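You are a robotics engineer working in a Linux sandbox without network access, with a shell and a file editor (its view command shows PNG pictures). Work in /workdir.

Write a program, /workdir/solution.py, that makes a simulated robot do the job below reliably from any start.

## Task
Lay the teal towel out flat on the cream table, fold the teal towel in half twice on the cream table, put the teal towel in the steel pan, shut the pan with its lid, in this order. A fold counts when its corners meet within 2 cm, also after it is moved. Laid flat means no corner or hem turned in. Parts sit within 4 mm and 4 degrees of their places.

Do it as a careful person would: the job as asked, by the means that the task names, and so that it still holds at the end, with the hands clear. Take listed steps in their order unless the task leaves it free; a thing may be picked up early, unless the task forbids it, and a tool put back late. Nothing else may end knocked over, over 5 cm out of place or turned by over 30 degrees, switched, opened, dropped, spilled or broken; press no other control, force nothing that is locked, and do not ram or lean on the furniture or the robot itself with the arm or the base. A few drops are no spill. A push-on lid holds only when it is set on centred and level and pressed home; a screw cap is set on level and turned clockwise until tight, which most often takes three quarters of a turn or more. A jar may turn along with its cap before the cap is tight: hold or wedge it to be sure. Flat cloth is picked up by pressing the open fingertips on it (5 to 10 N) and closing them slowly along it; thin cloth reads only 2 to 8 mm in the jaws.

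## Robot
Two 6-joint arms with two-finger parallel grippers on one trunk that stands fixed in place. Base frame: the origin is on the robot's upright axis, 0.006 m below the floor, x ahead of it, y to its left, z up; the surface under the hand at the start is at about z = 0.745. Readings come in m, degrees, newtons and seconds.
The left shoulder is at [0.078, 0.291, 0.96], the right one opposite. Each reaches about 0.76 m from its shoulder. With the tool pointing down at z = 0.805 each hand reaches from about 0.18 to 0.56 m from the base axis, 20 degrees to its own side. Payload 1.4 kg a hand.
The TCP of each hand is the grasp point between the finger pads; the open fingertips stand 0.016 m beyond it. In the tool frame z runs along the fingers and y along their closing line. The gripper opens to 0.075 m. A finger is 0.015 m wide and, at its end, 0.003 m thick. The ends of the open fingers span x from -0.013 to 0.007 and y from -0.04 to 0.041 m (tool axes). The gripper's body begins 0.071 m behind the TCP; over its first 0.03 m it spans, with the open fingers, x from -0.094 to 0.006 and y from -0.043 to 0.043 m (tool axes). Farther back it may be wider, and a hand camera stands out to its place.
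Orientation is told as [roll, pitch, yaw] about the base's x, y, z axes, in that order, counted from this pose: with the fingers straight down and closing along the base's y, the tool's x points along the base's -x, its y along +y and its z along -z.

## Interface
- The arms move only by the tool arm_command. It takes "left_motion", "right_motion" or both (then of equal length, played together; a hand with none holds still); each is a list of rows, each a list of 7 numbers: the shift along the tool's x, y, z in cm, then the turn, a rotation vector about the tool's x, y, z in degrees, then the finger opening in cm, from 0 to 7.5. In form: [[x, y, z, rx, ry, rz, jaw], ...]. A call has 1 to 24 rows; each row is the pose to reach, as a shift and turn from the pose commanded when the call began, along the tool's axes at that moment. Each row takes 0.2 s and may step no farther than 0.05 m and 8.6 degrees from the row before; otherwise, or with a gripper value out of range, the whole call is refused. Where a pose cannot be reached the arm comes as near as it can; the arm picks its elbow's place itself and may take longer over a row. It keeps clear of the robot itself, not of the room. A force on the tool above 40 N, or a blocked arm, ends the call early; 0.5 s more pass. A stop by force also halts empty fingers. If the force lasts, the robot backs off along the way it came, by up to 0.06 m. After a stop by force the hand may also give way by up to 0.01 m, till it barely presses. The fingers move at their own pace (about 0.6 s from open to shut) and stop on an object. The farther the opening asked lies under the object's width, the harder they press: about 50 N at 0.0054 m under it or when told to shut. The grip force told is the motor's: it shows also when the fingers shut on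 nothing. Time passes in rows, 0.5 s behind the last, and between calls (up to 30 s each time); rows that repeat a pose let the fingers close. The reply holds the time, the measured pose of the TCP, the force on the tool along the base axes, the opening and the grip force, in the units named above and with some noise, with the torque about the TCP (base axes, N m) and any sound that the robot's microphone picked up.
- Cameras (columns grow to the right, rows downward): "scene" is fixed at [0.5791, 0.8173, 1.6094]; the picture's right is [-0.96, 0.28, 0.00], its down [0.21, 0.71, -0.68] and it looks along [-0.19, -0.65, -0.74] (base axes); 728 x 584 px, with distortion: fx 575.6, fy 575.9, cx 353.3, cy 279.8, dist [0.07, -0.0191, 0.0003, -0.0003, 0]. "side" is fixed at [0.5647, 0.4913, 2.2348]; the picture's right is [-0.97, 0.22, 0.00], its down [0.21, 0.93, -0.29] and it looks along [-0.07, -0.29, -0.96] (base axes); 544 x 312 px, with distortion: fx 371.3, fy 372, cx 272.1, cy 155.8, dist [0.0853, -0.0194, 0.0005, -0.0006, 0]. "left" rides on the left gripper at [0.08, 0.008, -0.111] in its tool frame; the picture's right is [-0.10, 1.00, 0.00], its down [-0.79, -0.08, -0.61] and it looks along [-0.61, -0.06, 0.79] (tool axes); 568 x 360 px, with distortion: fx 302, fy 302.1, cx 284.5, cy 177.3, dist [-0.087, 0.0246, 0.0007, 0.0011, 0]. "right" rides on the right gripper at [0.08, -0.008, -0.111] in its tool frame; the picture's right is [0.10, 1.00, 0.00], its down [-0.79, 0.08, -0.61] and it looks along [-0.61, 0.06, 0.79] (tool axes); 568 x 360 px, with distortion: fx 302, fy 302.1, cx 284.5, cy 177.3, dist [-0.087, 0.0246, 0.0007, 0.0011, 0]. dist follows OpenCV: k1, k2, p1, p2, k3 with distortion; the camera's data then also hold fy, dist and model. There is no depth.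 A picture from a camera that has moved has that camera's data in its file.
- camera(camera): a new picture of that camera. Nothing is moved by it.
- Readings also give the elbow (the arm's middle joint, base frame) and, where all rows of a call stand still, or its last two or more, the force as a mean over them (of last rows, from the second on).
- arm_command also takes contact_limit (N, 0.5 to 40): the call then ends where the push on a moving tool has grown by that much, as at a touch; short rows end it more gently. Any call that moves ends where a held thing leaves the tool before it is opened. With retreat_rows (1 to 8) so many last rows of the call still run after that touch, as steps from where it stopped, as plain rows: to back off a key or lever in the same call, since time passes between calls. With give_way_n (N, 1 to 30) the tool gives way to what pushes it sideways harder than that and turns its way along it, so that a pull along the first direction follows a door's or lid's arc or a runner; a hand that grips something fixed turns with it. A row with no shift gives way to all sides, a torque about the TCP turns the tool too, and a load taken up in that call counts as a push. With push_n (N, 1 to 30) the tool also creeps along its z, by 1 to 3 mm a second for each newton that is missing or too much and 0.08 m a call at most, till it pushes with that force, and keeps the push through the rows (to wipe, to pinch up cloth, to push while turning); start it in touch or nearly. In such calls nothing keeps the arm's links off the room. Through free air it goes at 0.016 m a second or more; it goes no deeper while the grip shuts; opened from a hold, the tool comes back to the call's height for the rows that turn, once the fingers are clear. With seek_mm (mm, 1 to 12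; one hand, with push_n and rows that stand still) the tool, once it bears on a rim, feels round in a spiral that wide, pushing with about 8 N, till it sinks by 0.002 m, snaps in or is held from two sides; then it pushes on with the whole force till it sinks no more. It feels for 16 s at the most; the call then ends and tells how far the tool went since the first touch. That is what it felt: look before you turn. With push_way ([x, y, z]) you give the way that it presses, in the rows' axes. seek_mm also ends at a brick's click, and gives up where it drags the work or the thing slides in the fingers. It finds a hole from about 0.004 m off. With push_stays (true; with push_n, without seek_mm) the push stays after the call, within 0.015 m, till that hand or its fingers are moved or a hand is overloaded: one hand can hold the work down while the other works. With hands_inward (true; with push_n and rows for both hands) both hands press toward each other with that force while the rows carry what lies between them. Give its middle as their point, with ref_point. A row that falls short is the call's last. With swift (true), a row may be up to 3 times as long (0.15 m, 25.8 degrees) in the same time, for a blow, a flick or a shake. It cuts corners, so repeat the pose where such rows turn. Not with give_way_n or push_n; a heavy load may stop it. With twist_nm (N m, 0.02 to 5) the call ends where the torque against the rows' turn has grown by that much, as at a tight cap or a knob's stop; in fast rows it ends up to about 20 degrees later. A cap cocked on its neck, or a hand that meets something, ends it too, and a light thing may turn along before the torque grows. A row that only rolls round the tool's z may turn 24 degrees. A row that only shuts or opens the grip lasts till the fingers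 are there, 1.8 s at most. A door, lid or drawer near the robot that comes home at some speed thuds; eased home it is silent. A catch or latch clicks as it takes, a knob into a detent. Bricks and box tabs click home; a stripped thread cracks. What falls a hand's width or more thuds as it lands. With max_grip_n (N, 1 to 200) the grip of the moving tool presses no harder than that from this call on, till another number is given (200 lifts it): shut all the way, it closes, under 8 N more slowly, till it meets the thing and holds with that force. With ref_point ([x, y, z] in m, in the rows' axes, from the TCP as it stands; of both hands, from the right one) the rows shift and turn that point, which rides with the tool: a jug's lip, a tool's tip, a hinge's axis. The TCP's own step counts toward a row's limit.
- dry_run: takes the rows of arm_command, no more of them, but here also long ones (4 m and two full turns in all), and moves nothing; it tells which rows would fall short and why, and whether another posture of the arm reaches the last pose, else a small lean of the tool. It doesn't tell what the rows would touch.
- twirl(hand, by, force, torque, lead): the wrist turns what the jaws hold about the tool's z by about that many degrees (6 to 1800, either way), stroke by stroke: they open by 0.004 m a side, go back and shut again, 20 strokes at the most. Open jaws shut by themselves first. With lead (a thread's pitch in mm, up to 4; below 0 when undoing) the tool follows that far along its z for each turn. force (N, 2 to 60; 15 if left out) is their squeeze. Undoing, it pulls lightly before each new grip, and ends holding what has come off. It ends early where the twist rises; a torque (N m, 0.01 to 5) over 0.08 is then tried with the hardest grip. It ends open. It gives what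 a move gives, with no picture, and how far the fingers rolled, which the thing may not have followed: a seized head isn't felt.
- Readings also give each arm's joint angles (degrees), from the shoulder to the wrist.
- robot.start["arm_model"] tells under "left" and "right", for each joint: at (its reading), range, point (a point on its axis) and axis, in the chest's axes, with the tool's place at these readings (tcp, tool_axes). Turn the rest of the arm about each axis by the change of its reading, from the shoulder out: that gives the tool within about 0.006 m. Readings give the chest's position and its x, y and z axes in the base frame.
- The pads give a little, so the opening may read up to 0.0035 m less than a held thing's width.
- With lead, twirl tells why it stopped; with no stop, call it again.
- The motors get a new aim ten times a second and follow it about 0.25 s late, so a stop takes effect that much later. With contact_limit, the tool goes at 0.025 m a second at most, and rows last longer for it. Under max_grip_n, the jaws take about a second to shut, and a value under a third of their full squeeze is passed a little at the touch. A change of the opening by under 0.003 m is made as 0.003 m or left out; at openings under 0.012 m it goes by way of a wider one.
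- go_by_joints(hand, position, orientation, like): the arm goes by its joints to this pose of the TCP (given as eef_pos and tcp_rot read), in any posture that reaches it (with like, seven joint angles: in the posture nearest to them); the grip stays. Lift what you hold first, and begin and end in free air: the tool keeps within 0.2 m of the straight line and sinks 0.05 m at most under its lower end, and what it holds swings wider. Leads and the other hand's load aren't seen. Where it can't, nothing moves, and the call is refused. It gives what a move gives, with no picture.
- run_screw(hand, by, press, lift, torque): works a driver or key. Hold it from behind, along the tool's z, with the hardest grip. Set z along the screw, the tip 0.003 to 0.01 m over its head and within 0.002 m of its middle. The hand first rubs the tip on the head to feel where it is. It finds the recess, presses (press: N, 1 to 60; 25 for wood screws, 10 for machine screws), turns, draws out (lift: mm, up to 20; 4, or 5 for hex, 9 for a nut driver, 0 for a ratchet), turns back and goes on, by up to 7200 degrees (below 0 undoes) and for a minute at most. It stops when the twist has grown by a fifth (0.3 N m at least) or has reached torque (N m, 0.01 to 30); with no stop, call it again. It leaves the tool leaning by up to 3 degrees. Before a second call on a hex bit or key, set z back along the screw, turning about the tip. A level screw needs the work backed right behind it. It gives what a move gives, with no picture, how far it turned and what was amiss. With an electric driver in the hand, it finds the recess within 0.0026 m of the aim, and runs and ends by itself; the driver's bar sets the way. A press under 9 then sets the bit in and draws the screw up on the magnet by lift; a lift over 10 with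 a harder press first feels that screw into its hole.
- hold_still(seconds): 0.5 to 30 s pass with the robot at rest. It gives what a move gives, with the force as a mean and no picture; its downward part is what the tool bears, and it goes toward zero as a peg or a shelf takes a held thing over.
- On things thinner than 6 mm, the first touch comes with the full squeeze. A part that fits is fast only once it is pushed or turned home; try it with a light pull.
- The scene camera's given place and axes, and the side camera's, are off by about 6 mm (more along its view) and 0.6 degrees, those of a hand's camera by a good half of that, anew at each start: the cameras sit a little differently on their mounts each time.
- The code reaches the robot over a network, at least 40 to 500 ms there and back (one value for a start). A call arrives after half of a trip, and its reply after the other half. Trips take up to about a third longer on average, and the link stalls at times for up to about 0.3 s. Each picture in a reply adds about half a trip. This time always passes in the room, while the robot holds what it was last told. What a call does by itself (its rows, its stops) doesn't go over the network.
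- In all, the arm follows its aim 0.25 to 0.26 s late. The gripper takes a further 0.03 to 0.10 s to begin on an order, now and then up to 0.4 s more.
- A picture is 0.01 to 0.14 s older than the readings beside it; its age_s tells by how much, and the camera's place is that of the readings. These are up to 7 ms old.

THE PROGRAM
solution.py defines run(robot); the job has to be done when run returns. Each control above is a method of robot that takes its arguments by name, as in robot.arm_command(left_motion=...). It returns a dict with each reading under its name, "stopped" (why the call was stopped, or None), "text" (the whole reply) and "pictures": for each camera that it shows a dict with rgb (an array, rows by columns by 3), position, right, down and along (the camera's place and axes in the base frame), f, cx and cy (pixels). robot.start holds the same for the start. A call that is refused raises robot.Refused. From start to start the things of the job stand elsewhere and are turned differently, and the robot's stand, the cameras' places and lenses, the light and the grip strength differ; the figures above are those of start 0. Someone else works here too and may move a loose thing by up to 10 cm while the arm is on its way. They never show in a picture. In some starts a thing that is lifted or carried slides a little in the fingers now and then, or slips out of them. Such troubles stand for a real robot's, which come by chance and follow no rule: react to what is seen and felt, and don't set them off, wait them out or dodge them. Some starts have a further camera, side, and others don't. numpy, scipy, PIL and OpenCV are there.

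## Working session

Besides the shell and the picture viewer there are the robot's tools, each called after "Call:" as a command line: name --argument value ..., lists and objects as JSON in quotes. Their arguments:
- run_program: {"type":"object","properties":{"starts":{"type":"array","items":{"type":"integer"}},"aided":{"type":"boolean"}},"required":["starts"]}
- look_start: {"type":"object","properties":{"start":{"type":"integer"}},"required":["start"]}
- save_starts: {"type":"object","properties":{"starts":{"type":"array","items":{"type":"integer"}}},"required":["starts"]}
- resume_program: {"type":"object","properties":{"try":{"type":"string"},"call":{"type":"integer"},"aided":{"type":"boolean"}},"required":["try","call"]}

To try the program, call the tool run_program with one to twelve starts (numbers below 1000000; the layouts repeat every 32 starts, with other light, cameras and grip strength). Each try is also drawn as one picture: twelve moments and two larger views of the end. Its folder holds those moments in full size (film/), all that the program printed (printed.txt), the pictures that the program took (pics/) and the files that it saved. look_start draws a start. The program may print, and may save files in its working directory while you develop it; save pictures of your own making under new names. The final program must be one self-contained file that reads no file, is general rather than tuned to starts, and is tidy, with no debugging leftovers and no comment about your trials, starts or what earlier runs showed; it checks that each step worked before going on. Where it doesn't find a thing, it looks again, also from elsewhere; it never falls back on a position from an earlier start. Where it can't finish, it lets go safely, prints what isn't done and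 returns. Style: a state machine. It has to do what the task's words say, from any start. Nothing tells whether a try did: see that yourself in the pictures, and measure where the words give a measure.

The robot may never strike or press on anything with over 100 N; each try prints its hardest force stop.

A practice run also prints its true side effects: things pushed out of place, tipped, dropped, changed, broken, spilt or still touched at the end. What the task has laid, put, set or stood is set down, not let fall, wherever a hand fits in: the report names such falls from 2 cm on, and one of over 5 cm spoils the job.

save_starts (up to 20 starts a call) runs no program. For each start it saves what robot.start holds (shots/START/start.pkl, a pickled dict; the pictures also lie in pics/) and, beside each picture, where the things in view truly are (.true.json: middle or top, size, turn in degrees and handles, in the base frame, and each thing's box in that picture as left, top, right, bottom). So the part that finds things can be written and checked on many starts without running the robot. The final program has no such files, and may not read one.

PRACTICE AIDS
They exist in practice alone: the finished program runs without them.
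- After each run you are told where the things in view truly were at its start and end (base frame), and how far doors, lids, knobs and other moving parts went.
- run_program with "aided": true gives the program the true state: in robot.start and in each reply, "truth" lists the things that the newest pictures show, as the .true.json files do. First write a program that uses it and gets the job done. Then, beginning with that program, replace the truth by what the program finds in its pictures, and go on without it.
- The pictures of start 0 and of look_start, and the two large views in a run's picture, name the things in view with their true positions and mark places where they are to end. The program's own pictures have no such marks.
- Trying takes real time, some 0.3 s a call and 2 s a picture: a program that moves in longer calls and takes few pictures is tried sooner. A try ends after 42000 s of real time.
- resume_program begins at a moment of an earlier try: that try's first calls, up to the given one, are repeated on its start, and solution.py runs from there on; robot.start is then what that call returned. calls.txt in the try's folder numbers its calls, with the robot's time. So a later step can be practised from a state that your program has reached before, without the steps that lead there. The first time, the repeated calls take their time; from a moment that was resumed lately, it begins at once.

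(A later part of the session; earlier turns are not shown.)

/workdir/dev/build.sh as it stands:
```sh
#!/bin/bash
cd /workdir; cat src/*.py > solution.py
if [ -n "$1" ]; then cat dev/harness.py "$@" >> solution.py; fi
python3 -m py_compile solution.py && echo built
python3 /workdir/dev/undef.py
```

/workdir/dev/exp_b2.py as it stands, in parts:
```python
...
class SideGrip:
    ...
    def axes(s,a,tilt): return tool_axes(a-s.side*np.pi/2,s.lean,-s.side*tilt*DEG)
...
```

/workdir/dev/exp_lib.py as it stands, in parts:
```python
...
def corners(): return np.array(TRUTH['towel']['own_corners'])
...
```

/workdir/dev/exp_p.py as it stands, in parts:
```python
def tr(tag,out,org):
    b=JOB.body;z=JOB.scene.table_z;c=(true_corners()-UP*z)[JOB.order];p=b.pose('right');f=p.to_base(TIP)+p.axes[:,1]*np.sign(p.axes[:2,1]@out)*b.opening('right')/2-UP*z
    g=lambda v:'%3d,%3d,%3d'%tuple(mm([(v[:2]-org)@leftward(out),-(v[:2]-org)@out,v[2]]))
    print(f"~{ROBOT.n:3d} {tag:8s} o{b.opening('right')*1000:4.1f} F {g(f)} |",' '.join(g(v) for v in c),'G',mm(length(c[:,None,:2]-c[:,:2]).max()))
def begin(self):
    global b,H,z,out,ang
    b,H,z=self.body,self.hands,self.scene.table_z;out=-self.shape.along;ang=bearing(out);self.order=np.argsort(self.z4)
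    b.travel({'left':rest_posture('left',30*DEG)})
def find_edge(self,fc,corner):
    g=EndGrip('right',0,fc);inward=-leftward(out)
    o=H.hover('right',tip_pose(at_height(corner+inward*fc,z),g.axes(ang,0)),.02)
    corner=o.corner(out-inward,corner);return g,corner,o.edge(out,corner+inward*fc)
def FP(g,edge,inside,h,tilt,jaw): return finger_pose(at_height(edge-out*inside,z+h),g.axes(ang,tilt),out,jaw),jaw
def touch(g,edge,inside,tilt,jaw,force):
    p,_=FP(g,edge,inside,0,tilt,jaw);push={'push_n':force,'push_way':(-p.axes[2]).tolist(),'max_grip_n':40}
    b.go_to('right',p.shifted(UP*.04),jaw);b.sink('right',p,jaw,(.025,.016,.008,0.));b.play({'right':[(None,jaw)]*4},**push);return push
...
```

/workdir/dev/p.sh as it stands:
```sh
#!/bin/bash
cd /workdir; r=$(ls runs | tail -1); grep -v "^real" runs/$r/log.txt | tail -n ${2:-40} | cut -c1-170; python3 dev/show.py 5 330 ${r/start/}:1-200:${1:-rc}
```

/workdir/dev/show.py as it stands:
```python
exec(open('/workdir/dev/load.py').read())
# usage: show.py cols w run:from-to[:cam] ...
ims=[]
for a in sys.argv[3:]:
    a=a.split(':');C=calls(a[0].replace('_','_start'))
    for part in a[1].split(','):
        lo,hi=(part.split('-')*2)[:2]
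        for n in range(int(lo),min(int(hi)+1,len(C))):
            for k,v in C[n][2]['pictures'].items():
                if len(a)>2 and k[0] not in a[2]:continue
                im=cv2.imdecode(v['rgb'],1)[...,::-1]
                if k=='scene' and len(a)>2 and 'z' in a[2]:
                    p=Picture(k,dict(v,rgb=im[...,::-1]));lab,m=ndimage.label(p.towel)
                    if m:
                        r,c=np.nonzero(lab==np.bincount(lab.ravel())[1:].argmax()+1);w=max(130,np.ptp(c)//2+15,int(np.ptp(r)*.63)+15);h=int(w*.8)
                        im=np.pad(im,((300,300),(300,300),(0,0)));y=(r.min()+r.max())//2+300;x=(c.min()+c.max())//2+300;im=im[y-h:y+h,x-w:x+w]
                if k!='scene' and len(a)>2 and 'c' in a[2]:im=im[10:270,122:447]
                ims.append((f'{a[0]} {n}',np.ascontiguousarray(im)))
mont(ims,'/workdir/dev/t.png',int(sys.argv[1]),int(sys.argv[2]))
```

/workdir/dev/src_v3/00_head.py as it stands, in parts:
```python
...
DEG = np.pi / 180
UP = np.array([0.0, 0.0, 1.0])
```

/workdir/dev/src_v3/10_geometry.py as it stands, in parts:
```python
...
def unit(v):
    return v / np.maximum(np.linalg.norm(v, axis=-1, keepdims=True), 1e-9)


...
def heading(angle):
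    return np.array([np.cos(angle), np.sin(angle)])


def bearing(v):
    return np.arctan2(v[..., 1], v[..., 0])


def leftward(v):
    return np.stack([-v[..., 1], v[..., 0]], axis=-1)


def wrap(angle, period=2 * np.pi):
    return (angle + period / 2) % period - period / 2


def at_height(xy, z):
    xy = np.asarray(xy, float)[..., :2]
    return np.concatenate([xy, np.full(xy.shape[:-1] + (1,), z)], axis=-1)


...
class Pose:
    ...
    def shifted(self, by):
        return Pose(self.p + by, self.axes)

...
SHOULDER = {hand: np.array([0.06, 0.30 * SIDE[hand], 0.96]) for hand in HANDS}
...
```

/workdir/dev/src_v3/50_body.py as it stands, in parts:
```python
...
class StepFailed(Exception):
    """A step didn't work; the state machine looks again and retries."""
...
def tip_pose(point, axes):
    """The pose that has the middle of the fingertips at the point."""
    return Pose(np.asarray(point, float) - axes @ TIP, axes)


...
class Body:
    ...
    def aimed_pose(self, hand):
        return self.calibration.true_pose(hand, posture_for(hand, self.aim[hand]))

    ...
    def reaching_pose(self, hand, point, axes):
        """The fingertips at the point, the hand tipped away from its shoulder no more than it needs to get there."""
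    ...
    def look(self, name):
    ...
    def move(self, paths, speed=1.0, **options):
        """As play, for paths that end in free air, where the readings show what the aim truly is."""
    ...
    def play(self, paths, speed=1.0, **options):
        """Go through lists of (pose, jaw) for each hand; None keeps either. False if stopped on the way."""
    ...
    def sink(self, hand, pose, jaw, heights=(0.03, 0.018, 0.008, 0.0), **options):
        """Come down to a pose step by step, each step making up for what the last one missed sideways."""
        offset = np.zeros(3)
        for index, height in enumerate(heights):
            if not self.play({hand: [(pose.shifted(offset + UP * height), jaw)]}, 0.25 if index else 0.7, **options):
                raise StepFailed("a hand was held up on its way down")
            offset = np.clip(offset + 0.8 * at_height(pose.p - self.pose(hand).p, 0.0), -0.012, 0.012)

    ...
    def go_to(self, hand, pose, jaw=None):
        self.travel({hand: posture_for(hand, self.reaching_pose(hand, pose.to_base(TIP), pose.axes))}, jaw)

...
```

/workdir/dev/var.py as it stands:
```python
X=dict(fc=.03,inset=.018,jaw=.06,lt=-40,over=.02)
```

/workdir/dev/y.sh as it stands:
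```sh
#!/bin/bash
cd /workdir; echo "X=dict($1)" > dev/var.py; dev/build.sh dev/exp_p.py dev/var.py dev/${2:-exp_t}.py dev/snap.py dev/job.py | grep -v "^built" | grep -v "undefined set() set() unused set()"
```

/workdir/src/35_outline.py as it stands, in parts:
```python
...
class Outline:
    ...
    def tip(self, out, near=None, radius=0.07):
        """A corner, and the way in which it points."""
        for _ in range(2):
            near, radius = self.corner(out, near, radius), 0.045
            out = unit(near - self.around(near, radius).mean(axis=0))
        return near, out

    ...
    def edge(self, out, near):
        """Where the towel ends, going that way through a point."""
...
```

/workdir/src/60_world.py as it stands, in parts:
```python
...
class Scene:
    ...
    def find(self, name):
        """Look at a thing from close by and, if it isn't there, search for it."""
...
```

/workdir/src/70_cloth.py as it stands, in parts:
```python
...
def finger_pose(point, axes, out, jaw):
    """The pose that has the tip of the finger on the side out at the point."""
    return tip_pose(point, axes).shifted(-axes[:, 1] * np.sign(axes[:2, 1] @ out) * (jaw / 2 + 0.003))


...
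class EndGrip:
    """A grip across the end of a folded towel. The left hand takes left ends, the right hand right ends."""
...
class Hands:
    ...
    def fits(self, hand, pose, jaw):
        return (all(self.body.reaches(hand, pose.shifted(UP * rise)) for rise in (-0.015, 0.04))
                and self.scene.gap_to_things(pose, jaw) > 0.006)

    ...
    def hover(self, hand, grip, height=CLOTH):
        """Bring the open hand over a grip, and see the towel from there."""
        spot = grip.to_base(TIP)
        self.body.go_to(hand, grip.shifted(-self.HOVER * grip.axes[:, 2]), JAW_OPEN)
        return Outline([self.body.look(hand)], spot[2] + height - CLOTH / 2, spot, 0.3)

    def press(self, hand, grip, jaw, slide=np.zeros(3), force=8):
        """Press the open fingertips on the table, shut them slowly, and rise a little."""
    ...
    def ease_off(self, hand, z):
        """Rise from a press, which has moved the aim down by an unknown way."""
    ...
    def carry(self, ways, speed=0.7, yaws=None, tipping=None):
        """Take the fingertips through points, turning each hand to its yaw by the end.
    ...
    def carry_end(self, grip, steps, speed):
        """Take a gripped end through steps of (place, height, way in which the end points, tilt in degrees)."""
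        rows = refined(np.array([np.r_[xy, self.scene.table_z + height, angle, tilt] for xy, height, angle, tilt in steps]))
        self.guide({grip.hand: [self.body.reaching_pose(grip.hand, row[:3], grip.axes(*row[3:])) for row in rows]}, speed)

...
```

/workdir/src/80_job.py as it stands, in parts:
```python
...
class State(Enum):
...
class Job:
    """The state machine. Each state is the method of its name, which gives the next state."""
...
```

View /workdir/dev/t.png

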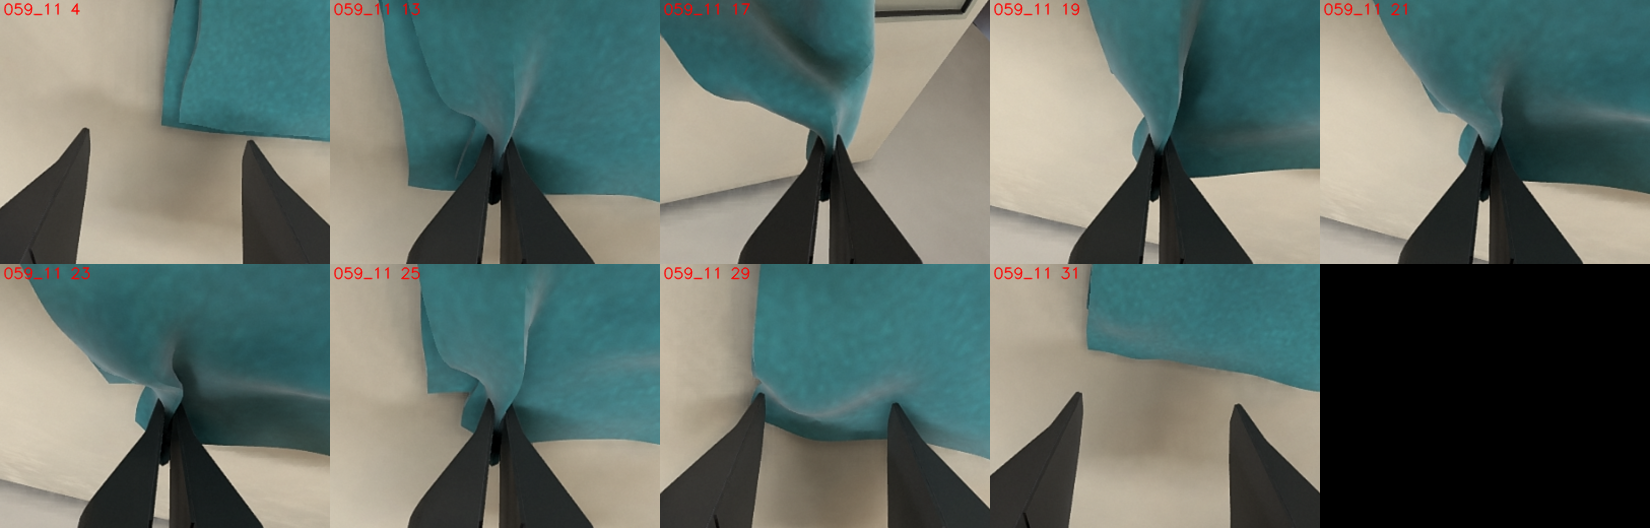

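```bash
cd /workdir && dev/y.sh 'fc=.03,inset=.022,jaw=.06,lt=-40,over=.02,force=15'
```

```text
(no output)
```

Call:
resume_program --try "046_start11" --call 391 --aided true

```text
start 11: the program ran to its end; ended at 728 s after 32 calls; force stops 0; side effects: none; picture: runs/060_start11/film.png
truly, at the start (base frame, m): teal towel middle [0.391, -0.135, 0.771], its own corners [[0.479, -0.072, 0.756], [0.402, -0.22, 0.753], [0.45, -0.175, 0.793], [0.278, -0.04, 0.753]], 26% lying open; cream table top [0.468, -0.143, 0.75], turned -99.0 degrees; steel pan top [0.409, -0.467, 0.754], turned 40.0 degrees; steel pan middle [0.409, -0.467, 0.78], turned 40.0 degrees; clear pan lid middle [0.476, 0.196, 0.77], turned -138.0 degrees
truly, at the end (base frame, m): teal towel middle [0.397, 0.101, 0.765], its own corners [[0.454, 0.041, 0.754], [0.441, -0.001, 0.771], [0.442, -0.016, 0.754], [0.425, -0.01, 0.753]], 24% lying open; cream table top [0.468, -0.143, 0.75], turned -99.0 degrees; steel pan top [0.409, -0.467, 0.754], turned 40.0 degrees; steel pan middle [0.409, -0.467, 0.78], turned 40.0 degrees; clear pan lid middle [0.372, 0.362, 0.77], turned -94.0 degrees
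```

```bash
cd /workdir && dev/p.sh
```

```text
1 t688 STOW 
~ 10 touch    o58.9 F   1, 26, 12 |  20,  4,  1  33,  7,  7  31,  4, 12  23, 16, 15 G 14
~ 11 half     o30.7 F   3, 43, 11 |  21, 16,  1  34, 18,  5  32, 14, 11  21, 25, 18 G 16
~ 13 shut     o15.4 F   8, 57, 12 |  27, 28,  1  39, 30,  4  38, 26,  9  26, 40, 19 G 18
~ 18 hang     o14.2 F   1, -6,216 |  32,  0,173  41, -9,181  40,-16,188  25,-18,204 G 20
~ 20 low      o12.0 F   4, 68, 61 |  43, 74, 11  46, 56, 20  40, 39, 42  26, 53, 55 G 35
~ 22 mid      o11.9 F   0, 63, 36 |  42, 69,  2  32, 35,  7  32, 28, 26  22, 45, 36 G 42
~ 24 mid2     o11.9 F   1, 67, 33 |  42, 72,  2  33, 37,  7  33, 31, 24  22, 47, 35 G 42
~ 26 down     o11.0 F  12, 83, 22 |  36, 91,  1  28, 54,  2  40, 52,  6  33, 64, 26 G 39
~ 27 pressed  o10.9 F  12, 84, 22 |  36, 91,  1  28, 54,  2  40, 52,  5  33, 64, 25 G 39
~ 28 half     o29.8 F  12, 77, 15 |  34, 94,  1  25, 51,  1  42, 49,  2  33, 60, 18 G 46
~ 30 open     o59.7 F  11, 51, 11 |  35, 81,  2  19, 27,  1  37, 23,  4  27, 36, 14 G 58
~ 32 after    o72.5 F  -2, 33, 83 |  32, 61,  3   4,  9,  2  21,  4,  3  20, 19, 20 G 59
32 stop at inspect
```

View /workdir/dev/t.png

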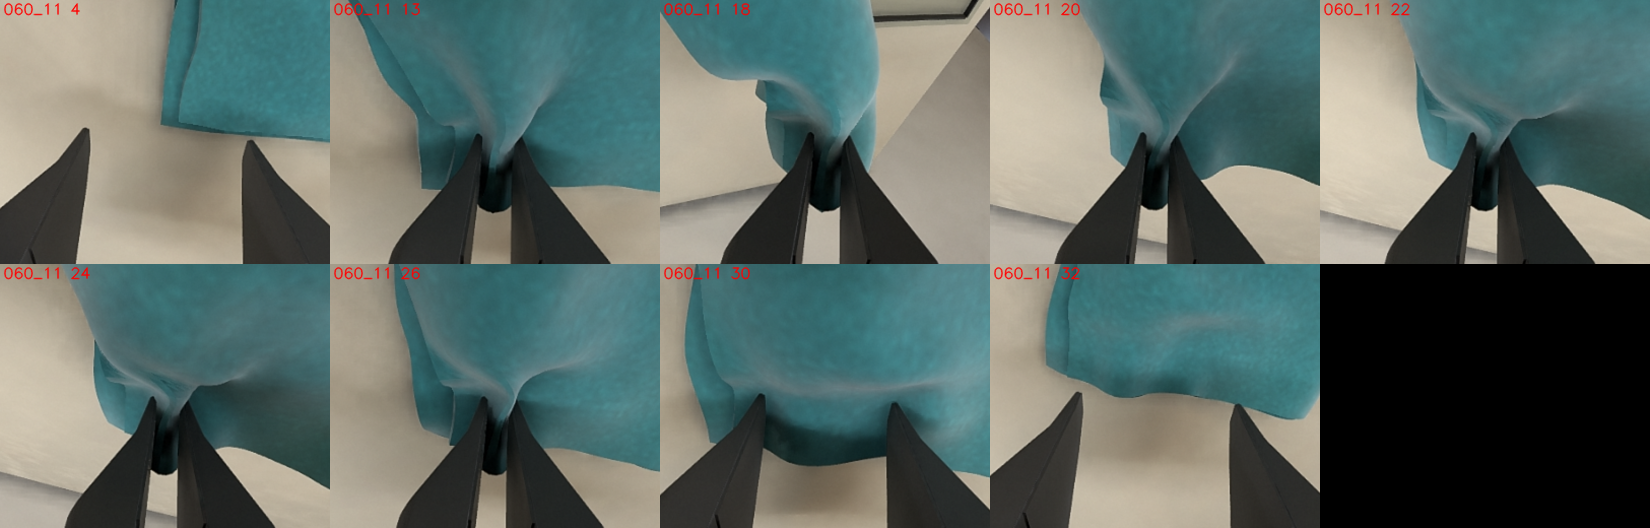

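```bash
cd /workdir && cat > dev/exp_u.py <<'EOF'
def _stow(self):
    begin(self);corner=self.shape.corners[1,-1];home=corner+[.03,-.04]
    for rep in range(X.get('n',1)):
        fc=X['fc'];g,corner,edge=find_edge(self,fc,corner);T=X.get('tilt',28);D=X.get('depth',.032);left=leftward(out)
        push=touch(g,edge,-.012,T,.075,X.get('force',6))
        if not rep: tr('touch',out,edge)
        b.play({'right':[FP(g,edge,-.012+(D+.012)*s,0,T,.075*(1-s)) for s in np.arange(1,9)/8]},**push);b.look('right');tr('shut',out,edge)
        H.ease_off('right',z+.04)
        start=b.tip('right')[:2];edge=home-left*fc;spot=edge-out*.03;over=(spot-.12*out,.28,ang,0)
        H.carry_end(g,[(start,.025,ang,T),(start-.01*out,.12,ang,22),(start,.27,ang,12),over],.5);b.look('right');tr('hang',out,b.tip('right')[:2])
        g=EndGrip('right',X.get('lean',0)*DEG,fc);h=X['h'];E=X.get('end',20);lat=X.get('lat',.02)
        H.carry_end(g,[over,(spot-out*.195+left*lat,.2,ang,0),(spot-out*.135+left*lat,.15,ang,0),(spot-out*.055+left*lat,.08,ang,E/2),(spot,h,ang,E)],.5);b.look('right');tr('down',out,edge)
        pose=b.aimed_pose('right')
        b.move({'right':[(pose.shifted(at_height(a*out,u)),j) for a,u,j in X.get('rel',((0,0,.04),(.012,0,.04),(.03,0,.04),(.04,.06,.04)))]},X.get('speed',.25))
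        H.carry({'right':[b.tip('right')+UP*.02]});b.look('right');tr('after',out,edge);corner=home
    return State.INSPECT
Job.stow=_stow
EOF
dev/y.sh 'fc=.02,h=.035,lean=15,n=3' exp_u
```

```text
(no output)
```

Call:
resume_program --try "046_start11" --call 391 --aided true

```text
start 11: the program ran to its end; ended at 773 s after 56 calls; force stops 0; side effects: none; picture: runs/061_start11/film.png
truly, at the start (base frame, m): teal towel middle [0.391, -0.135, 0.771], its own corners [[0.479, -0.072, 0.756], [0.402, -0.22, 0.753], [0.45, -0.175, 0.793], [0.278, -0.04, 0.753]], 26% lying open; cream table top [0.468, -0.143, 0.75], turned -99.0 degrees; steel pan top [0.409, -0.467, 0.754], turned 40.0 degrees; steel pan middle [0.409, -0.467, 0.78], turned 40.0 degrees; clear pan lid middle [0.476, 0.196, 0.77], turned -138.0 degrees
truly, at the end (base frame, m): teal towel middle [0.46, 0.102, 0.768], its own corners [[0.46, 0.002, 0.753], [0.456, -0.015, 0.77], [0.449, -0.017, 0.761], [0.466, -0.01, 0.753]], 24% lying open; cream table top [0.468, -0.143, 0.75], turned -99.0 degrees; steel pan top [0.409, -0.467, 0.754], turned 40.0 degrees; steel pan middle [0.409, -0.467, 0.78], turned 40.0 degrees; clear pan lid middle [0.372, 0.362, 0.77], turned -94.0 degrees
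```

```bash
cd /workdir && dev/p.sh
```

```text
1 t688 STOW 
~ 10 touch    o75.0 F   0, -9,  2 |  10,  2,  2  23,  5,  5  22,  2, 10  15, 14, 18 G 14
~ 12 shut     o 9.5 F   5, 41, 10 |  14, 43, 10  23, 38, 18  24, 31, 31  13, 34, 35 G 16
~ 15 hang     o 8.2 F   0, -4,257 |   6, -3,256  11, -7,266   5,-15,280  -7,-12,280 G 18
~ 17 down     o 7.6 F   7, 36, 37 |  13, 37, 35  20, 35, 45  16, 30, 62   5, 34, 63 G 15
~ 20 after    o39.6 F   3,-24,116 |   5,  5,  2   9, -3,  7   4, -5, 12   0,  9, 20 G 15
~ 30 shut     o10.6 F   6, 43,  9 |  28, 45, 10  31, 42, 14  25, 36, 23  19, 27, 49 G 20
~ 33 hang     o 9.7 F   1, -4,258 |  17, -6,263  19, -8,267   9,-13,275  -8,-20,298 G 29
~ 35 down     o 9.6 F   7, 38, 37 |  26, 39, 39  29, 38, 43  19, 33, 55   7, 31, 80 G 23
~ 38 after    o39.6 F   5,-23,114 |  29, 16,  2  32,  0,  2  23, -3,  7  25,  1, 17 G 20
~ 48 shut     o10.3 F   8, 37,  9 |  28, 41, 10  30, 36,  3  21, 33, 21  28, 19, 43 G 22
~ 51 hang     o 8.6 F   0, -4,252 |  16, -2,249  19, -9,249   4,-10,264   0,-23,288 G 26
~ 53 down     o 8.6 F   9, 40, 39 |  24, 43, 33  28, 35, 33  15, 38, 52  15, 28, 78 G 17
~ 56 after    o39.6 F   6,-19,115 |  27, 20,  2  34,  8,  2  17,  1, 10  24,  3, 19 G 22
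56 stop at inspect
```

View /workdir/dev/t.png

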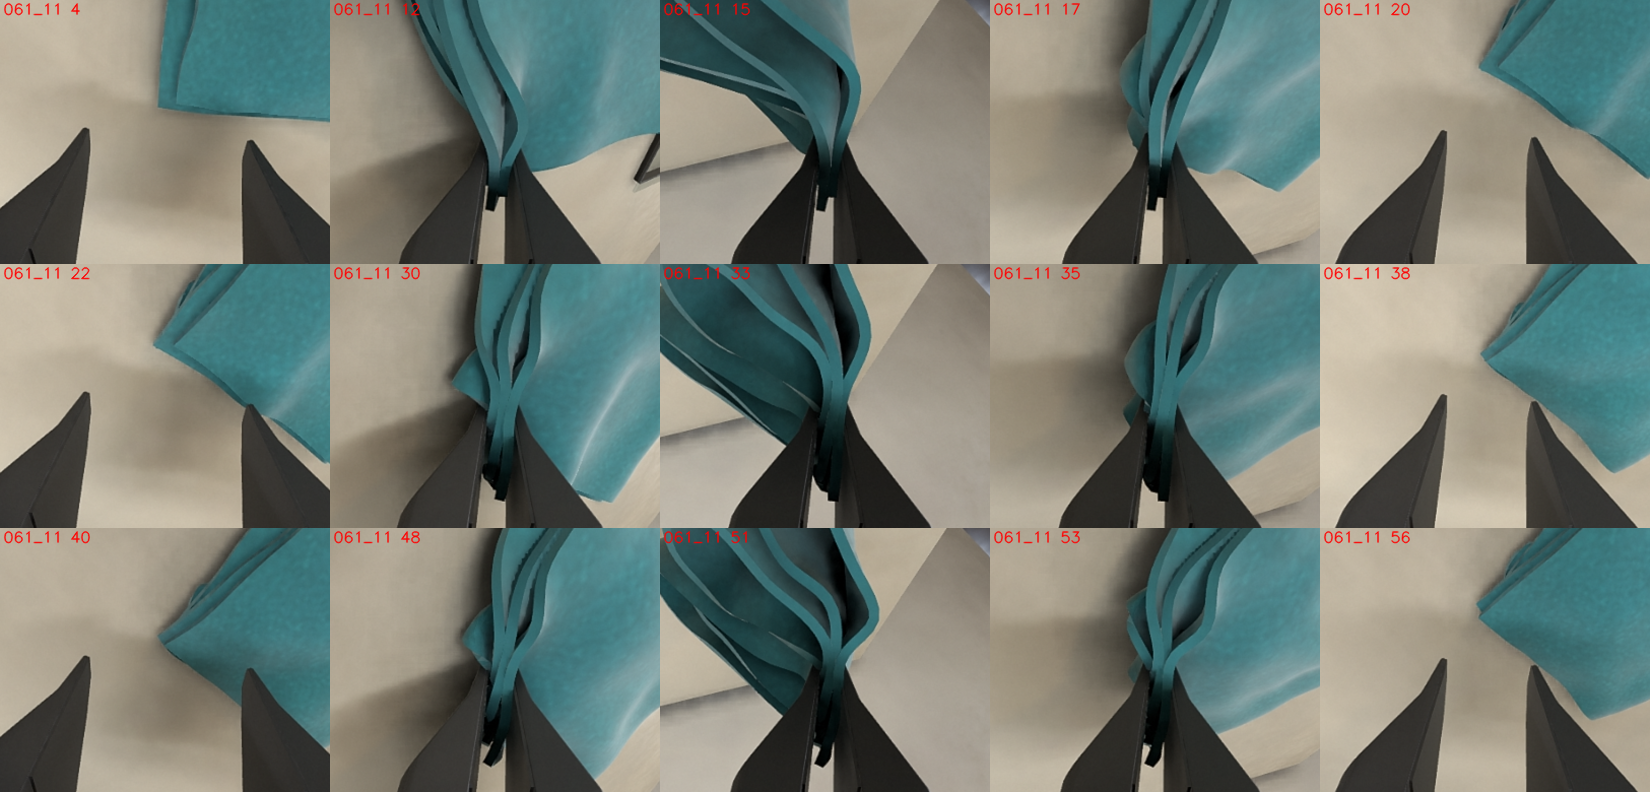

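```bash
cd /workdir && cat > dev/exp_v.py <<'EOF'
def lay_steps(centre,angle,X):
    way=heading(angle);d=unit(way*.111+leftward(way)*.074);a=bearing(d);E=X.get('end',20);S=X.get('s0',-.13)
    return [(centre+d*s,h,a,t) for s,h,t in ((-.05,.32,0),(S,.245,0),(S+.055,.185,0),(.035,.095,E/2),(.1,X.get('h',.035),E))]
def plan_lay(self,pan,X):
    best=None
    for lean,E,q in itertools.product(range(-20,41,5),(20,10,30,0,40),(1,-1)):
        g=EndGrip('right',lean*DEG,0);sq=bearing(pan.p-SHOULDER['right'])-np.pi/2-34*DEG;a=sq+wrap(pan.yaw+q*np.pi/2-sq)
        cost=abs(lean)+.7*abs(E-20)+abs(a-sq);steps=lay_steps(pan.p[:2],a,dict(X,end=E));xy,h,aa,t=steps[-1]
        if (best is None or cost<best[0]) and self.hands.fits('right',tip_pose(at_height(xy,self.scene.table_z+h),g.axes(aa,t)),.04):
            with suppress(StepFailed):
                [self.body.reaching_pose('right',at_height(xy,self.scene.table_z+h),g.axes(aa,t)) for xy,h,aa,t in steps];best=(cost,g,steps,a)
    if best is None: raise StepFailed('no way')
    return best[1:]
def carry_corner(self,X,corner,out,g2,steps,tr=lambda *a:0):
    b,H,z=self.body,self.hands,self.scene.table_z
    ang=bearing(out)+X['phi']*DEG;u=heading(ang);T=X.get('tilt',28);D=X.get('depth',.032)
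    FP=lambda g,edge,inside,jaw:(finger_pose(at_height(edge-u*inside,z),g.axes(ang,T),u,jaw),jaw)
    g=next((g for g in [EndGrip('right',l*DEG,0) for l in (0,5,-5,10,-10,15,20)] if all(H.fits('right',FP(g,corner,i,j)[0],.075) for i,j in ((-.012,.075),(D,0)))),None)
    if g is None: raise StepFailed('no grip')
    o=H.hover('right',tip_pose(at_height(corner-u*.01,z),g.axes(ang,0)),.012)
    corner=o.corner(out+leftward(out),corner);edge=o.edge(u,corner-leftward(u)*X['fc'])
    p,q=FP(g,edge,-.012,.075)[0],FP(g,edge,D,0)[0];tr('before',u,edge)
    if not H.press('right',p,.075,q.p-p.p,X.get('force',6)): raise StepFailed('no hold')
    tr('up',u,edge);start=b.tip('right')[:2];ang=steps[0][2]+wrap(ang-steps[0][2])
    H.carry_end(g,[(start,.025,ang,T),(start-.02*u,.12,ang,22),(start-.02*u,.3,ang,12),steps[0]],.5);b.look('right');w=heading(steps[0][2]);tr('hang',w,b.tip('right')[:2])
    H.carry_end(g2,steps,.5);b.look('right');tr('down',w,steps[-1][0])
    pose=b.aimed_pose('right')
    b.move({'right':[(pose.shifted(at_height(a*w,up)),j) for a,up,j in ((0,0,.04),(.012,0,.04),(.024,.012,.04),(.03,.06,.04))]},.25)
    H.carry({'right':[b.tip('right')+UP*.04]});b.look('right');tr('after',w,steps[-1][0])
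def _stow(self):
    begin(self);pan=self.scene.find('pan');g2,steps,a=plan_lay(self,pan,X);print('lean',g2.lean/DEG,steps[-1])
    carry_corner(self,X,self.shape.corners[1,-1],out,g2,steps,tr)
    return State.CHECK_PAN
Job.stow=_stow
EOF
dev/y.sh 'phi=30,fc=0,depth=.04' exp_v
```

```text
undefined set() set() unused {'find_edge', 'touch'}
```

Call:
resume_program --try "046_start11" --call 391 --aided true

```text
start 11: the program ran to its end; ended at 731 s after 27 calls; force stops 0; side effects: none; picture: runs/062_start11/film.png
truly, at the start (base frame, m): teal towel middle [0.391, -0.135, 0.771], its own corners [[0.479, -0.072, 0.756], [0.402, -0.22, 0.753], [0.45, -0.175, 0.793], [0.278, -0.04, 0.753]], 26% lying open; cream table top [0.468, -0.143, 0.75], turned -99.0 degrees; steel pan top [0.409, -0.467, 0.754], turned 40.0 degrees; steel pan middle [0.409, -0.467, 0.78], turned 40.0 degrees; clear pan lid middle [0.476, 0.196, 0.77], turned -138.0 degrees
truly, at the end (base frame, m): teal towel middle [0.409, -0.453, 0.772], its own corners [[0.411, -0.375, 0.757], [0.286, -0.437, 0.77], [0.276, -0.427, 0.762], [0.284, -0.425, 0.757]], 24% lying open; cream table top [0.468, -0.143, 0.75], turned -99.0 degrees; steel pan top [0.409, -0.467, 0.754], turned 40.0 degrees; steel pan middle [0.409, -0.467, 0.78], turned 40.0 degrees; clear pan lid middle [0.372, 0.362, 0.77], turned -94.0 degrees
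```

```bash
cd /workdir && dev/p.sh
```

```text
1 t688 STOW 
     4 locate right True 0.91 moved 3 pan err [-1, -7, 1] -0.0
lean 5.0 (array([ 0.312, -0.446]), 0.035, np.float64(2.856272199666951), 20)
~  6 before   o75.0 F -11,-31, 91 | -12,  5,  2   1,  2,  5  -1, -1, 10  -2, 13, 18 G 14
~ 14 up       o 7.2 F   4, 43, 19 |  -5, 10,  2   0, 43, 17   4, 32, 40   0, 34, 43 G 33
~ 17 hang     o 7.0 F   0, -3,311 | -94,-48, 51 -14, -6,311  -8,-14,335 -13,-12,337 G 92
~ 20 down     o 7.0 F  -1,  0, 31 | -96, 75,  6 -14,  1, 30  -7, -7, 54 -10, -5, 57 G 122
~ 23 after    o40.0 F  -5,-46,126 | -96, 75,  6 -13,-33,  6  -8,-40, 11  -2,-27, 19 G 145
23 t728 CHECK_PAN 
     25 locate right True 0.97 moved 3 pan err [-2, -4, 1] -0.2
     27 shape [412, -454] yaw 46 area 0.027 size [152, 224] w [138, 142] l [164, 190] ang [106, 91, 112, 138] rag 25 | open 0.24 [[411, -375, 6], [286, -437, 19], [276, -
27 stop at fetch_lid
```

View /workdir/dev/t.png

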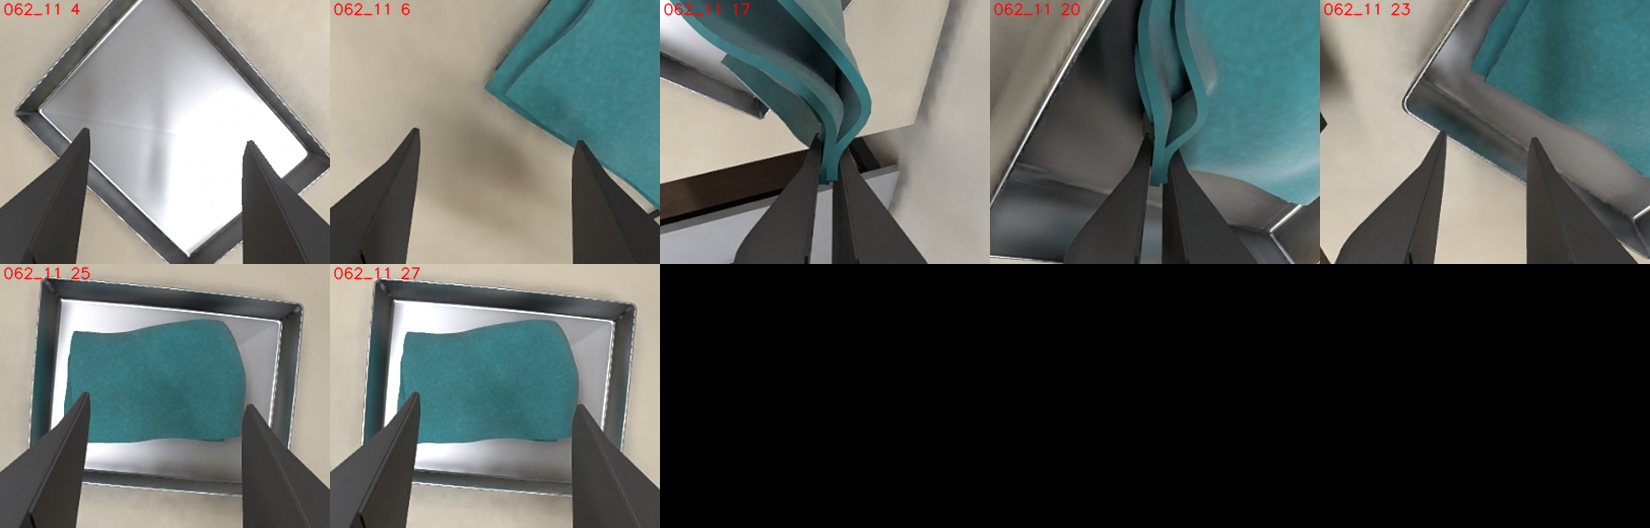

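```bash
cd /workdir && python3 - <<'EOF'
p='dev/exp_v.py';s=open(p).read()
s=s.replace("    if not H.press('right',p,.075,q.p-p.p,X.get('force',6)): raise StepFailed('no hold')\n",'''    push={'push_n':X.get('force',6),'push_way':(-p.axes[2]).tolist(),'max_grip_n':X.get('sq',40)}
    b.go_to('right',p.shifted(UP*.04),.075);b.sink('right',p,.075,(.025,.016,.008,0.));b.play({'right':[(None,.075)]*4},**push);tr('touch',u,edge)
    st=b.aimed_pose('right');push['push_n']=X.get('firm',22)
    b.play({'right':[(st.shifted(s*(q.p-p.p)),(1-s)*.075) for s in np.arange(1,9)/8]},**push);tr('shut',u,edge)
    H.ease_off('right',q.p[2]+.025)
''')
open(p,'w').write(s)
EOF
dev/y.sh 'phi=30,fc=0,depth=.04' exp_v >/dev/null
```

```text
(no output)
```

Call:
resume_program --try "046_start11" --call 391 --aided true

```text
start 11: the program ran to its end; ended at 733 s after 29 calls; force stops 0; side effects: none; picture: runs/063_start11/film.png
truly, at the start (base frame, m): teal towel middle [0.391, -0.135, 0.771], its own corners [[0.479, -0.072, 0.756], [0.402, -0.22, 0.753], [0.45, -0.175, 0.793], [0.278, -0.04, 0.753]], 26% lying open; cream table top [0.468, -0.143, 0.75], turned -99.0 degrees; steel pan top [0.409, -0.467, 0.754], turned 40.0 degrees; steel pan middle [0.409, -0.467, 0.78], turned 40.0 degrees; clear pan lid middle [0.476, 0.196, 0.77], turned -138.0 degrees
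truly, at the end (base frame, m): teal towel middle [0.415, -0.451, 0.771], its own corners [[0.422, -0.385, 0.757], [0.289, -0.426, 0.77], [0.278, -0.415, 0.761], [0.286, -0.41, 0.757]], 26% lying open; cream table top [0.468, -0.143, 0.75], turned -99.0 degrees; steel pan top [0.409, -0.467, 0.754], turned 40.0 degrees; steel pan middle [0.409, -0.467, 0.78], turned 40.0 degrees; clear pan lid middle [0.372, 0.362, 0.77], turned -94.0 degrees
```

```bash
cd /workdir && dev/p.sh | grep -v locate; dev/y.sh 'phi=0,fc=.018,depth=.036' exp_v >/dev/null
```

```text
1 t688 STOW 
lean 5.0 (array([ 0.312, -0.446]), 0.035, np.float64(2.856272199666951), 20)
~  6 before   o75.0 F -11,-31, 91 | -12,  5,  2   1,  2,  5  -1, -1, 10  -2, 13, 18 G 14
~ 12 touch    o74.9 F   0,-10,  2 | -12,  5,  2   1,  2,  5  -1, -1, 10  -2, 13, 18 G 14
~ 13 shut     o 8.8 F   9, 45,  7 |  -8, 39,  9   5, 47,  5   7, 33, 30   3, 36, 33 G 16
~ 16 up       o 7.1 F   8, 45, 15 |   3, 14,  2   3, 48, 12   5, 36, 38   3, 38, 40 G 34
~ 19 hang     o 7.0 F   0, -3,325 | -85, 12, 63 -14, -7,323  -8,-15,350 -13,-14,352 G 82
~ 22 down     o 7.0 F  -6,  2, 35 | -90, 89,  6 -19,  3, 32 -11, -6, 59 -15, -3, 62 G 123
~ 25 after    o40.0 F  -9,-43,133 | -90, 89,  6 -28,-35,  6 -21,-41, 10 -13,-27, 19 G 147
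25 t729 CHECK_PAN 
     29 shape [416, -453] yaw 44 area 0.028 size [151, 242] w [146, 130] l [159, 201] ang [95, 92, 128, 147] rag 35 | open 0.26 [[422, -385, 6], [289, -426, 19], [278, -4
29 stop at fetch_lid
```

Call:
resume_program --try "046_start11" --call 391 --aided true

```text
start 11: the program ran to its end; ended at 733 s after 29 calls; force stops 0; side effects: none; picture: runs/064_start11/film.png
truly, at the start (base frame, m): teal towel middle [0.391, -0.135, 0.771], its own corners [[0.479, -0.072, 0.756], [0.402, -0.22, 0.753], [0.45, -0.175, 0.793], [0.278, -0.04, 0.753]], 26% lying open; cream table top [0.468, -0.143, 0.75], turned -99.0 degrees; steel pan top [0.409, -0.467, 0.754], turned 40.0 degrees; steel pan middle [0.409, -0.467, 0.78], turned 40.0 degrees; clear pan lid middle [0.476, 0.196, 0.77], turned -138.0 degrees
truly, at the end (base frame, m): teal towel middle [0.408, -0.433, 0.773], its own corners [[0.293, -0.424, 0.766], [0.29, -0.43, 0.782], [0.28, -0.428, 0.775], [0.29, -0.435, 0.768]], 23% lying open; cream table top [0.468, -0.143, 0.75], turned -99.0 degrees; steel pan top [0.409, -0.467, 0.754], turned 40.0 degrees; steel pan middle [0.409, -0.467, 0.78], turned 40.0 degrees; clear pan lid middle [0.372, 0.362, 0.77], turned -94.0 degrees
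```

```bash
cd /workdir && dev/p.sh | grep -v locate; python3 dev/show.py 5 330 063_11:8-26:rc 064_11:8-26:rc
```

```text
1 t688 STOW 
lean 5.0 (array([ 0.312, -0.446]), 0.035, np.float64(2.8561588934153876), 20)
~  6 before   o75.0 F  19,-30, 88 |   6,  0,  2  18,  3,  5  18,  0, 10  10, 12, 18 G 14
~ 12 touch    o75.0 F   0, -9,  1 |   6,  0,  2  18,  3,  5  18,  0, 10  10, 12, 18 G 14
~ 13 shut     o 9.0 F   9, 51,  5 |  15, 53,  6  24, 48, 14  23, 41, 25  11, 41, 33 G 15
~ 16 up       o 7.5 F  10, 50, 15 |  15, 51, 12  24, 48, 20  23, 41, 33  11, 42, 40 G 14
~ 19 hang     o 7.3 F   0, -3,318 |  -2, -6,316   7, -8,325   2,-14,341  -4,-11,346 G 11
~ 22 down     o 7.1 F  -5,  2, 36 |  -7,  2, 30   2,  0, 41  -4, -6, 57  -9, -3, 61 G 11
~ 25 after    o40.1 F  -8,-52,130 | -16,-24, 15  -5,-24, 17  -9,-36, 24 -10,-26, 31 G 14
25 t730 CHECK_PAN 
     29 shape [408, -431] yaw 59 area 0.025 size [139, 221] w [135, 102] l [186, 198] ang [101, 81, 114, 109] rag 11 | GAP 14 [[5, 5, 15], [2, -6, 17], [-8, 1, 24], [2, -
29 stop at fetch_lid
```

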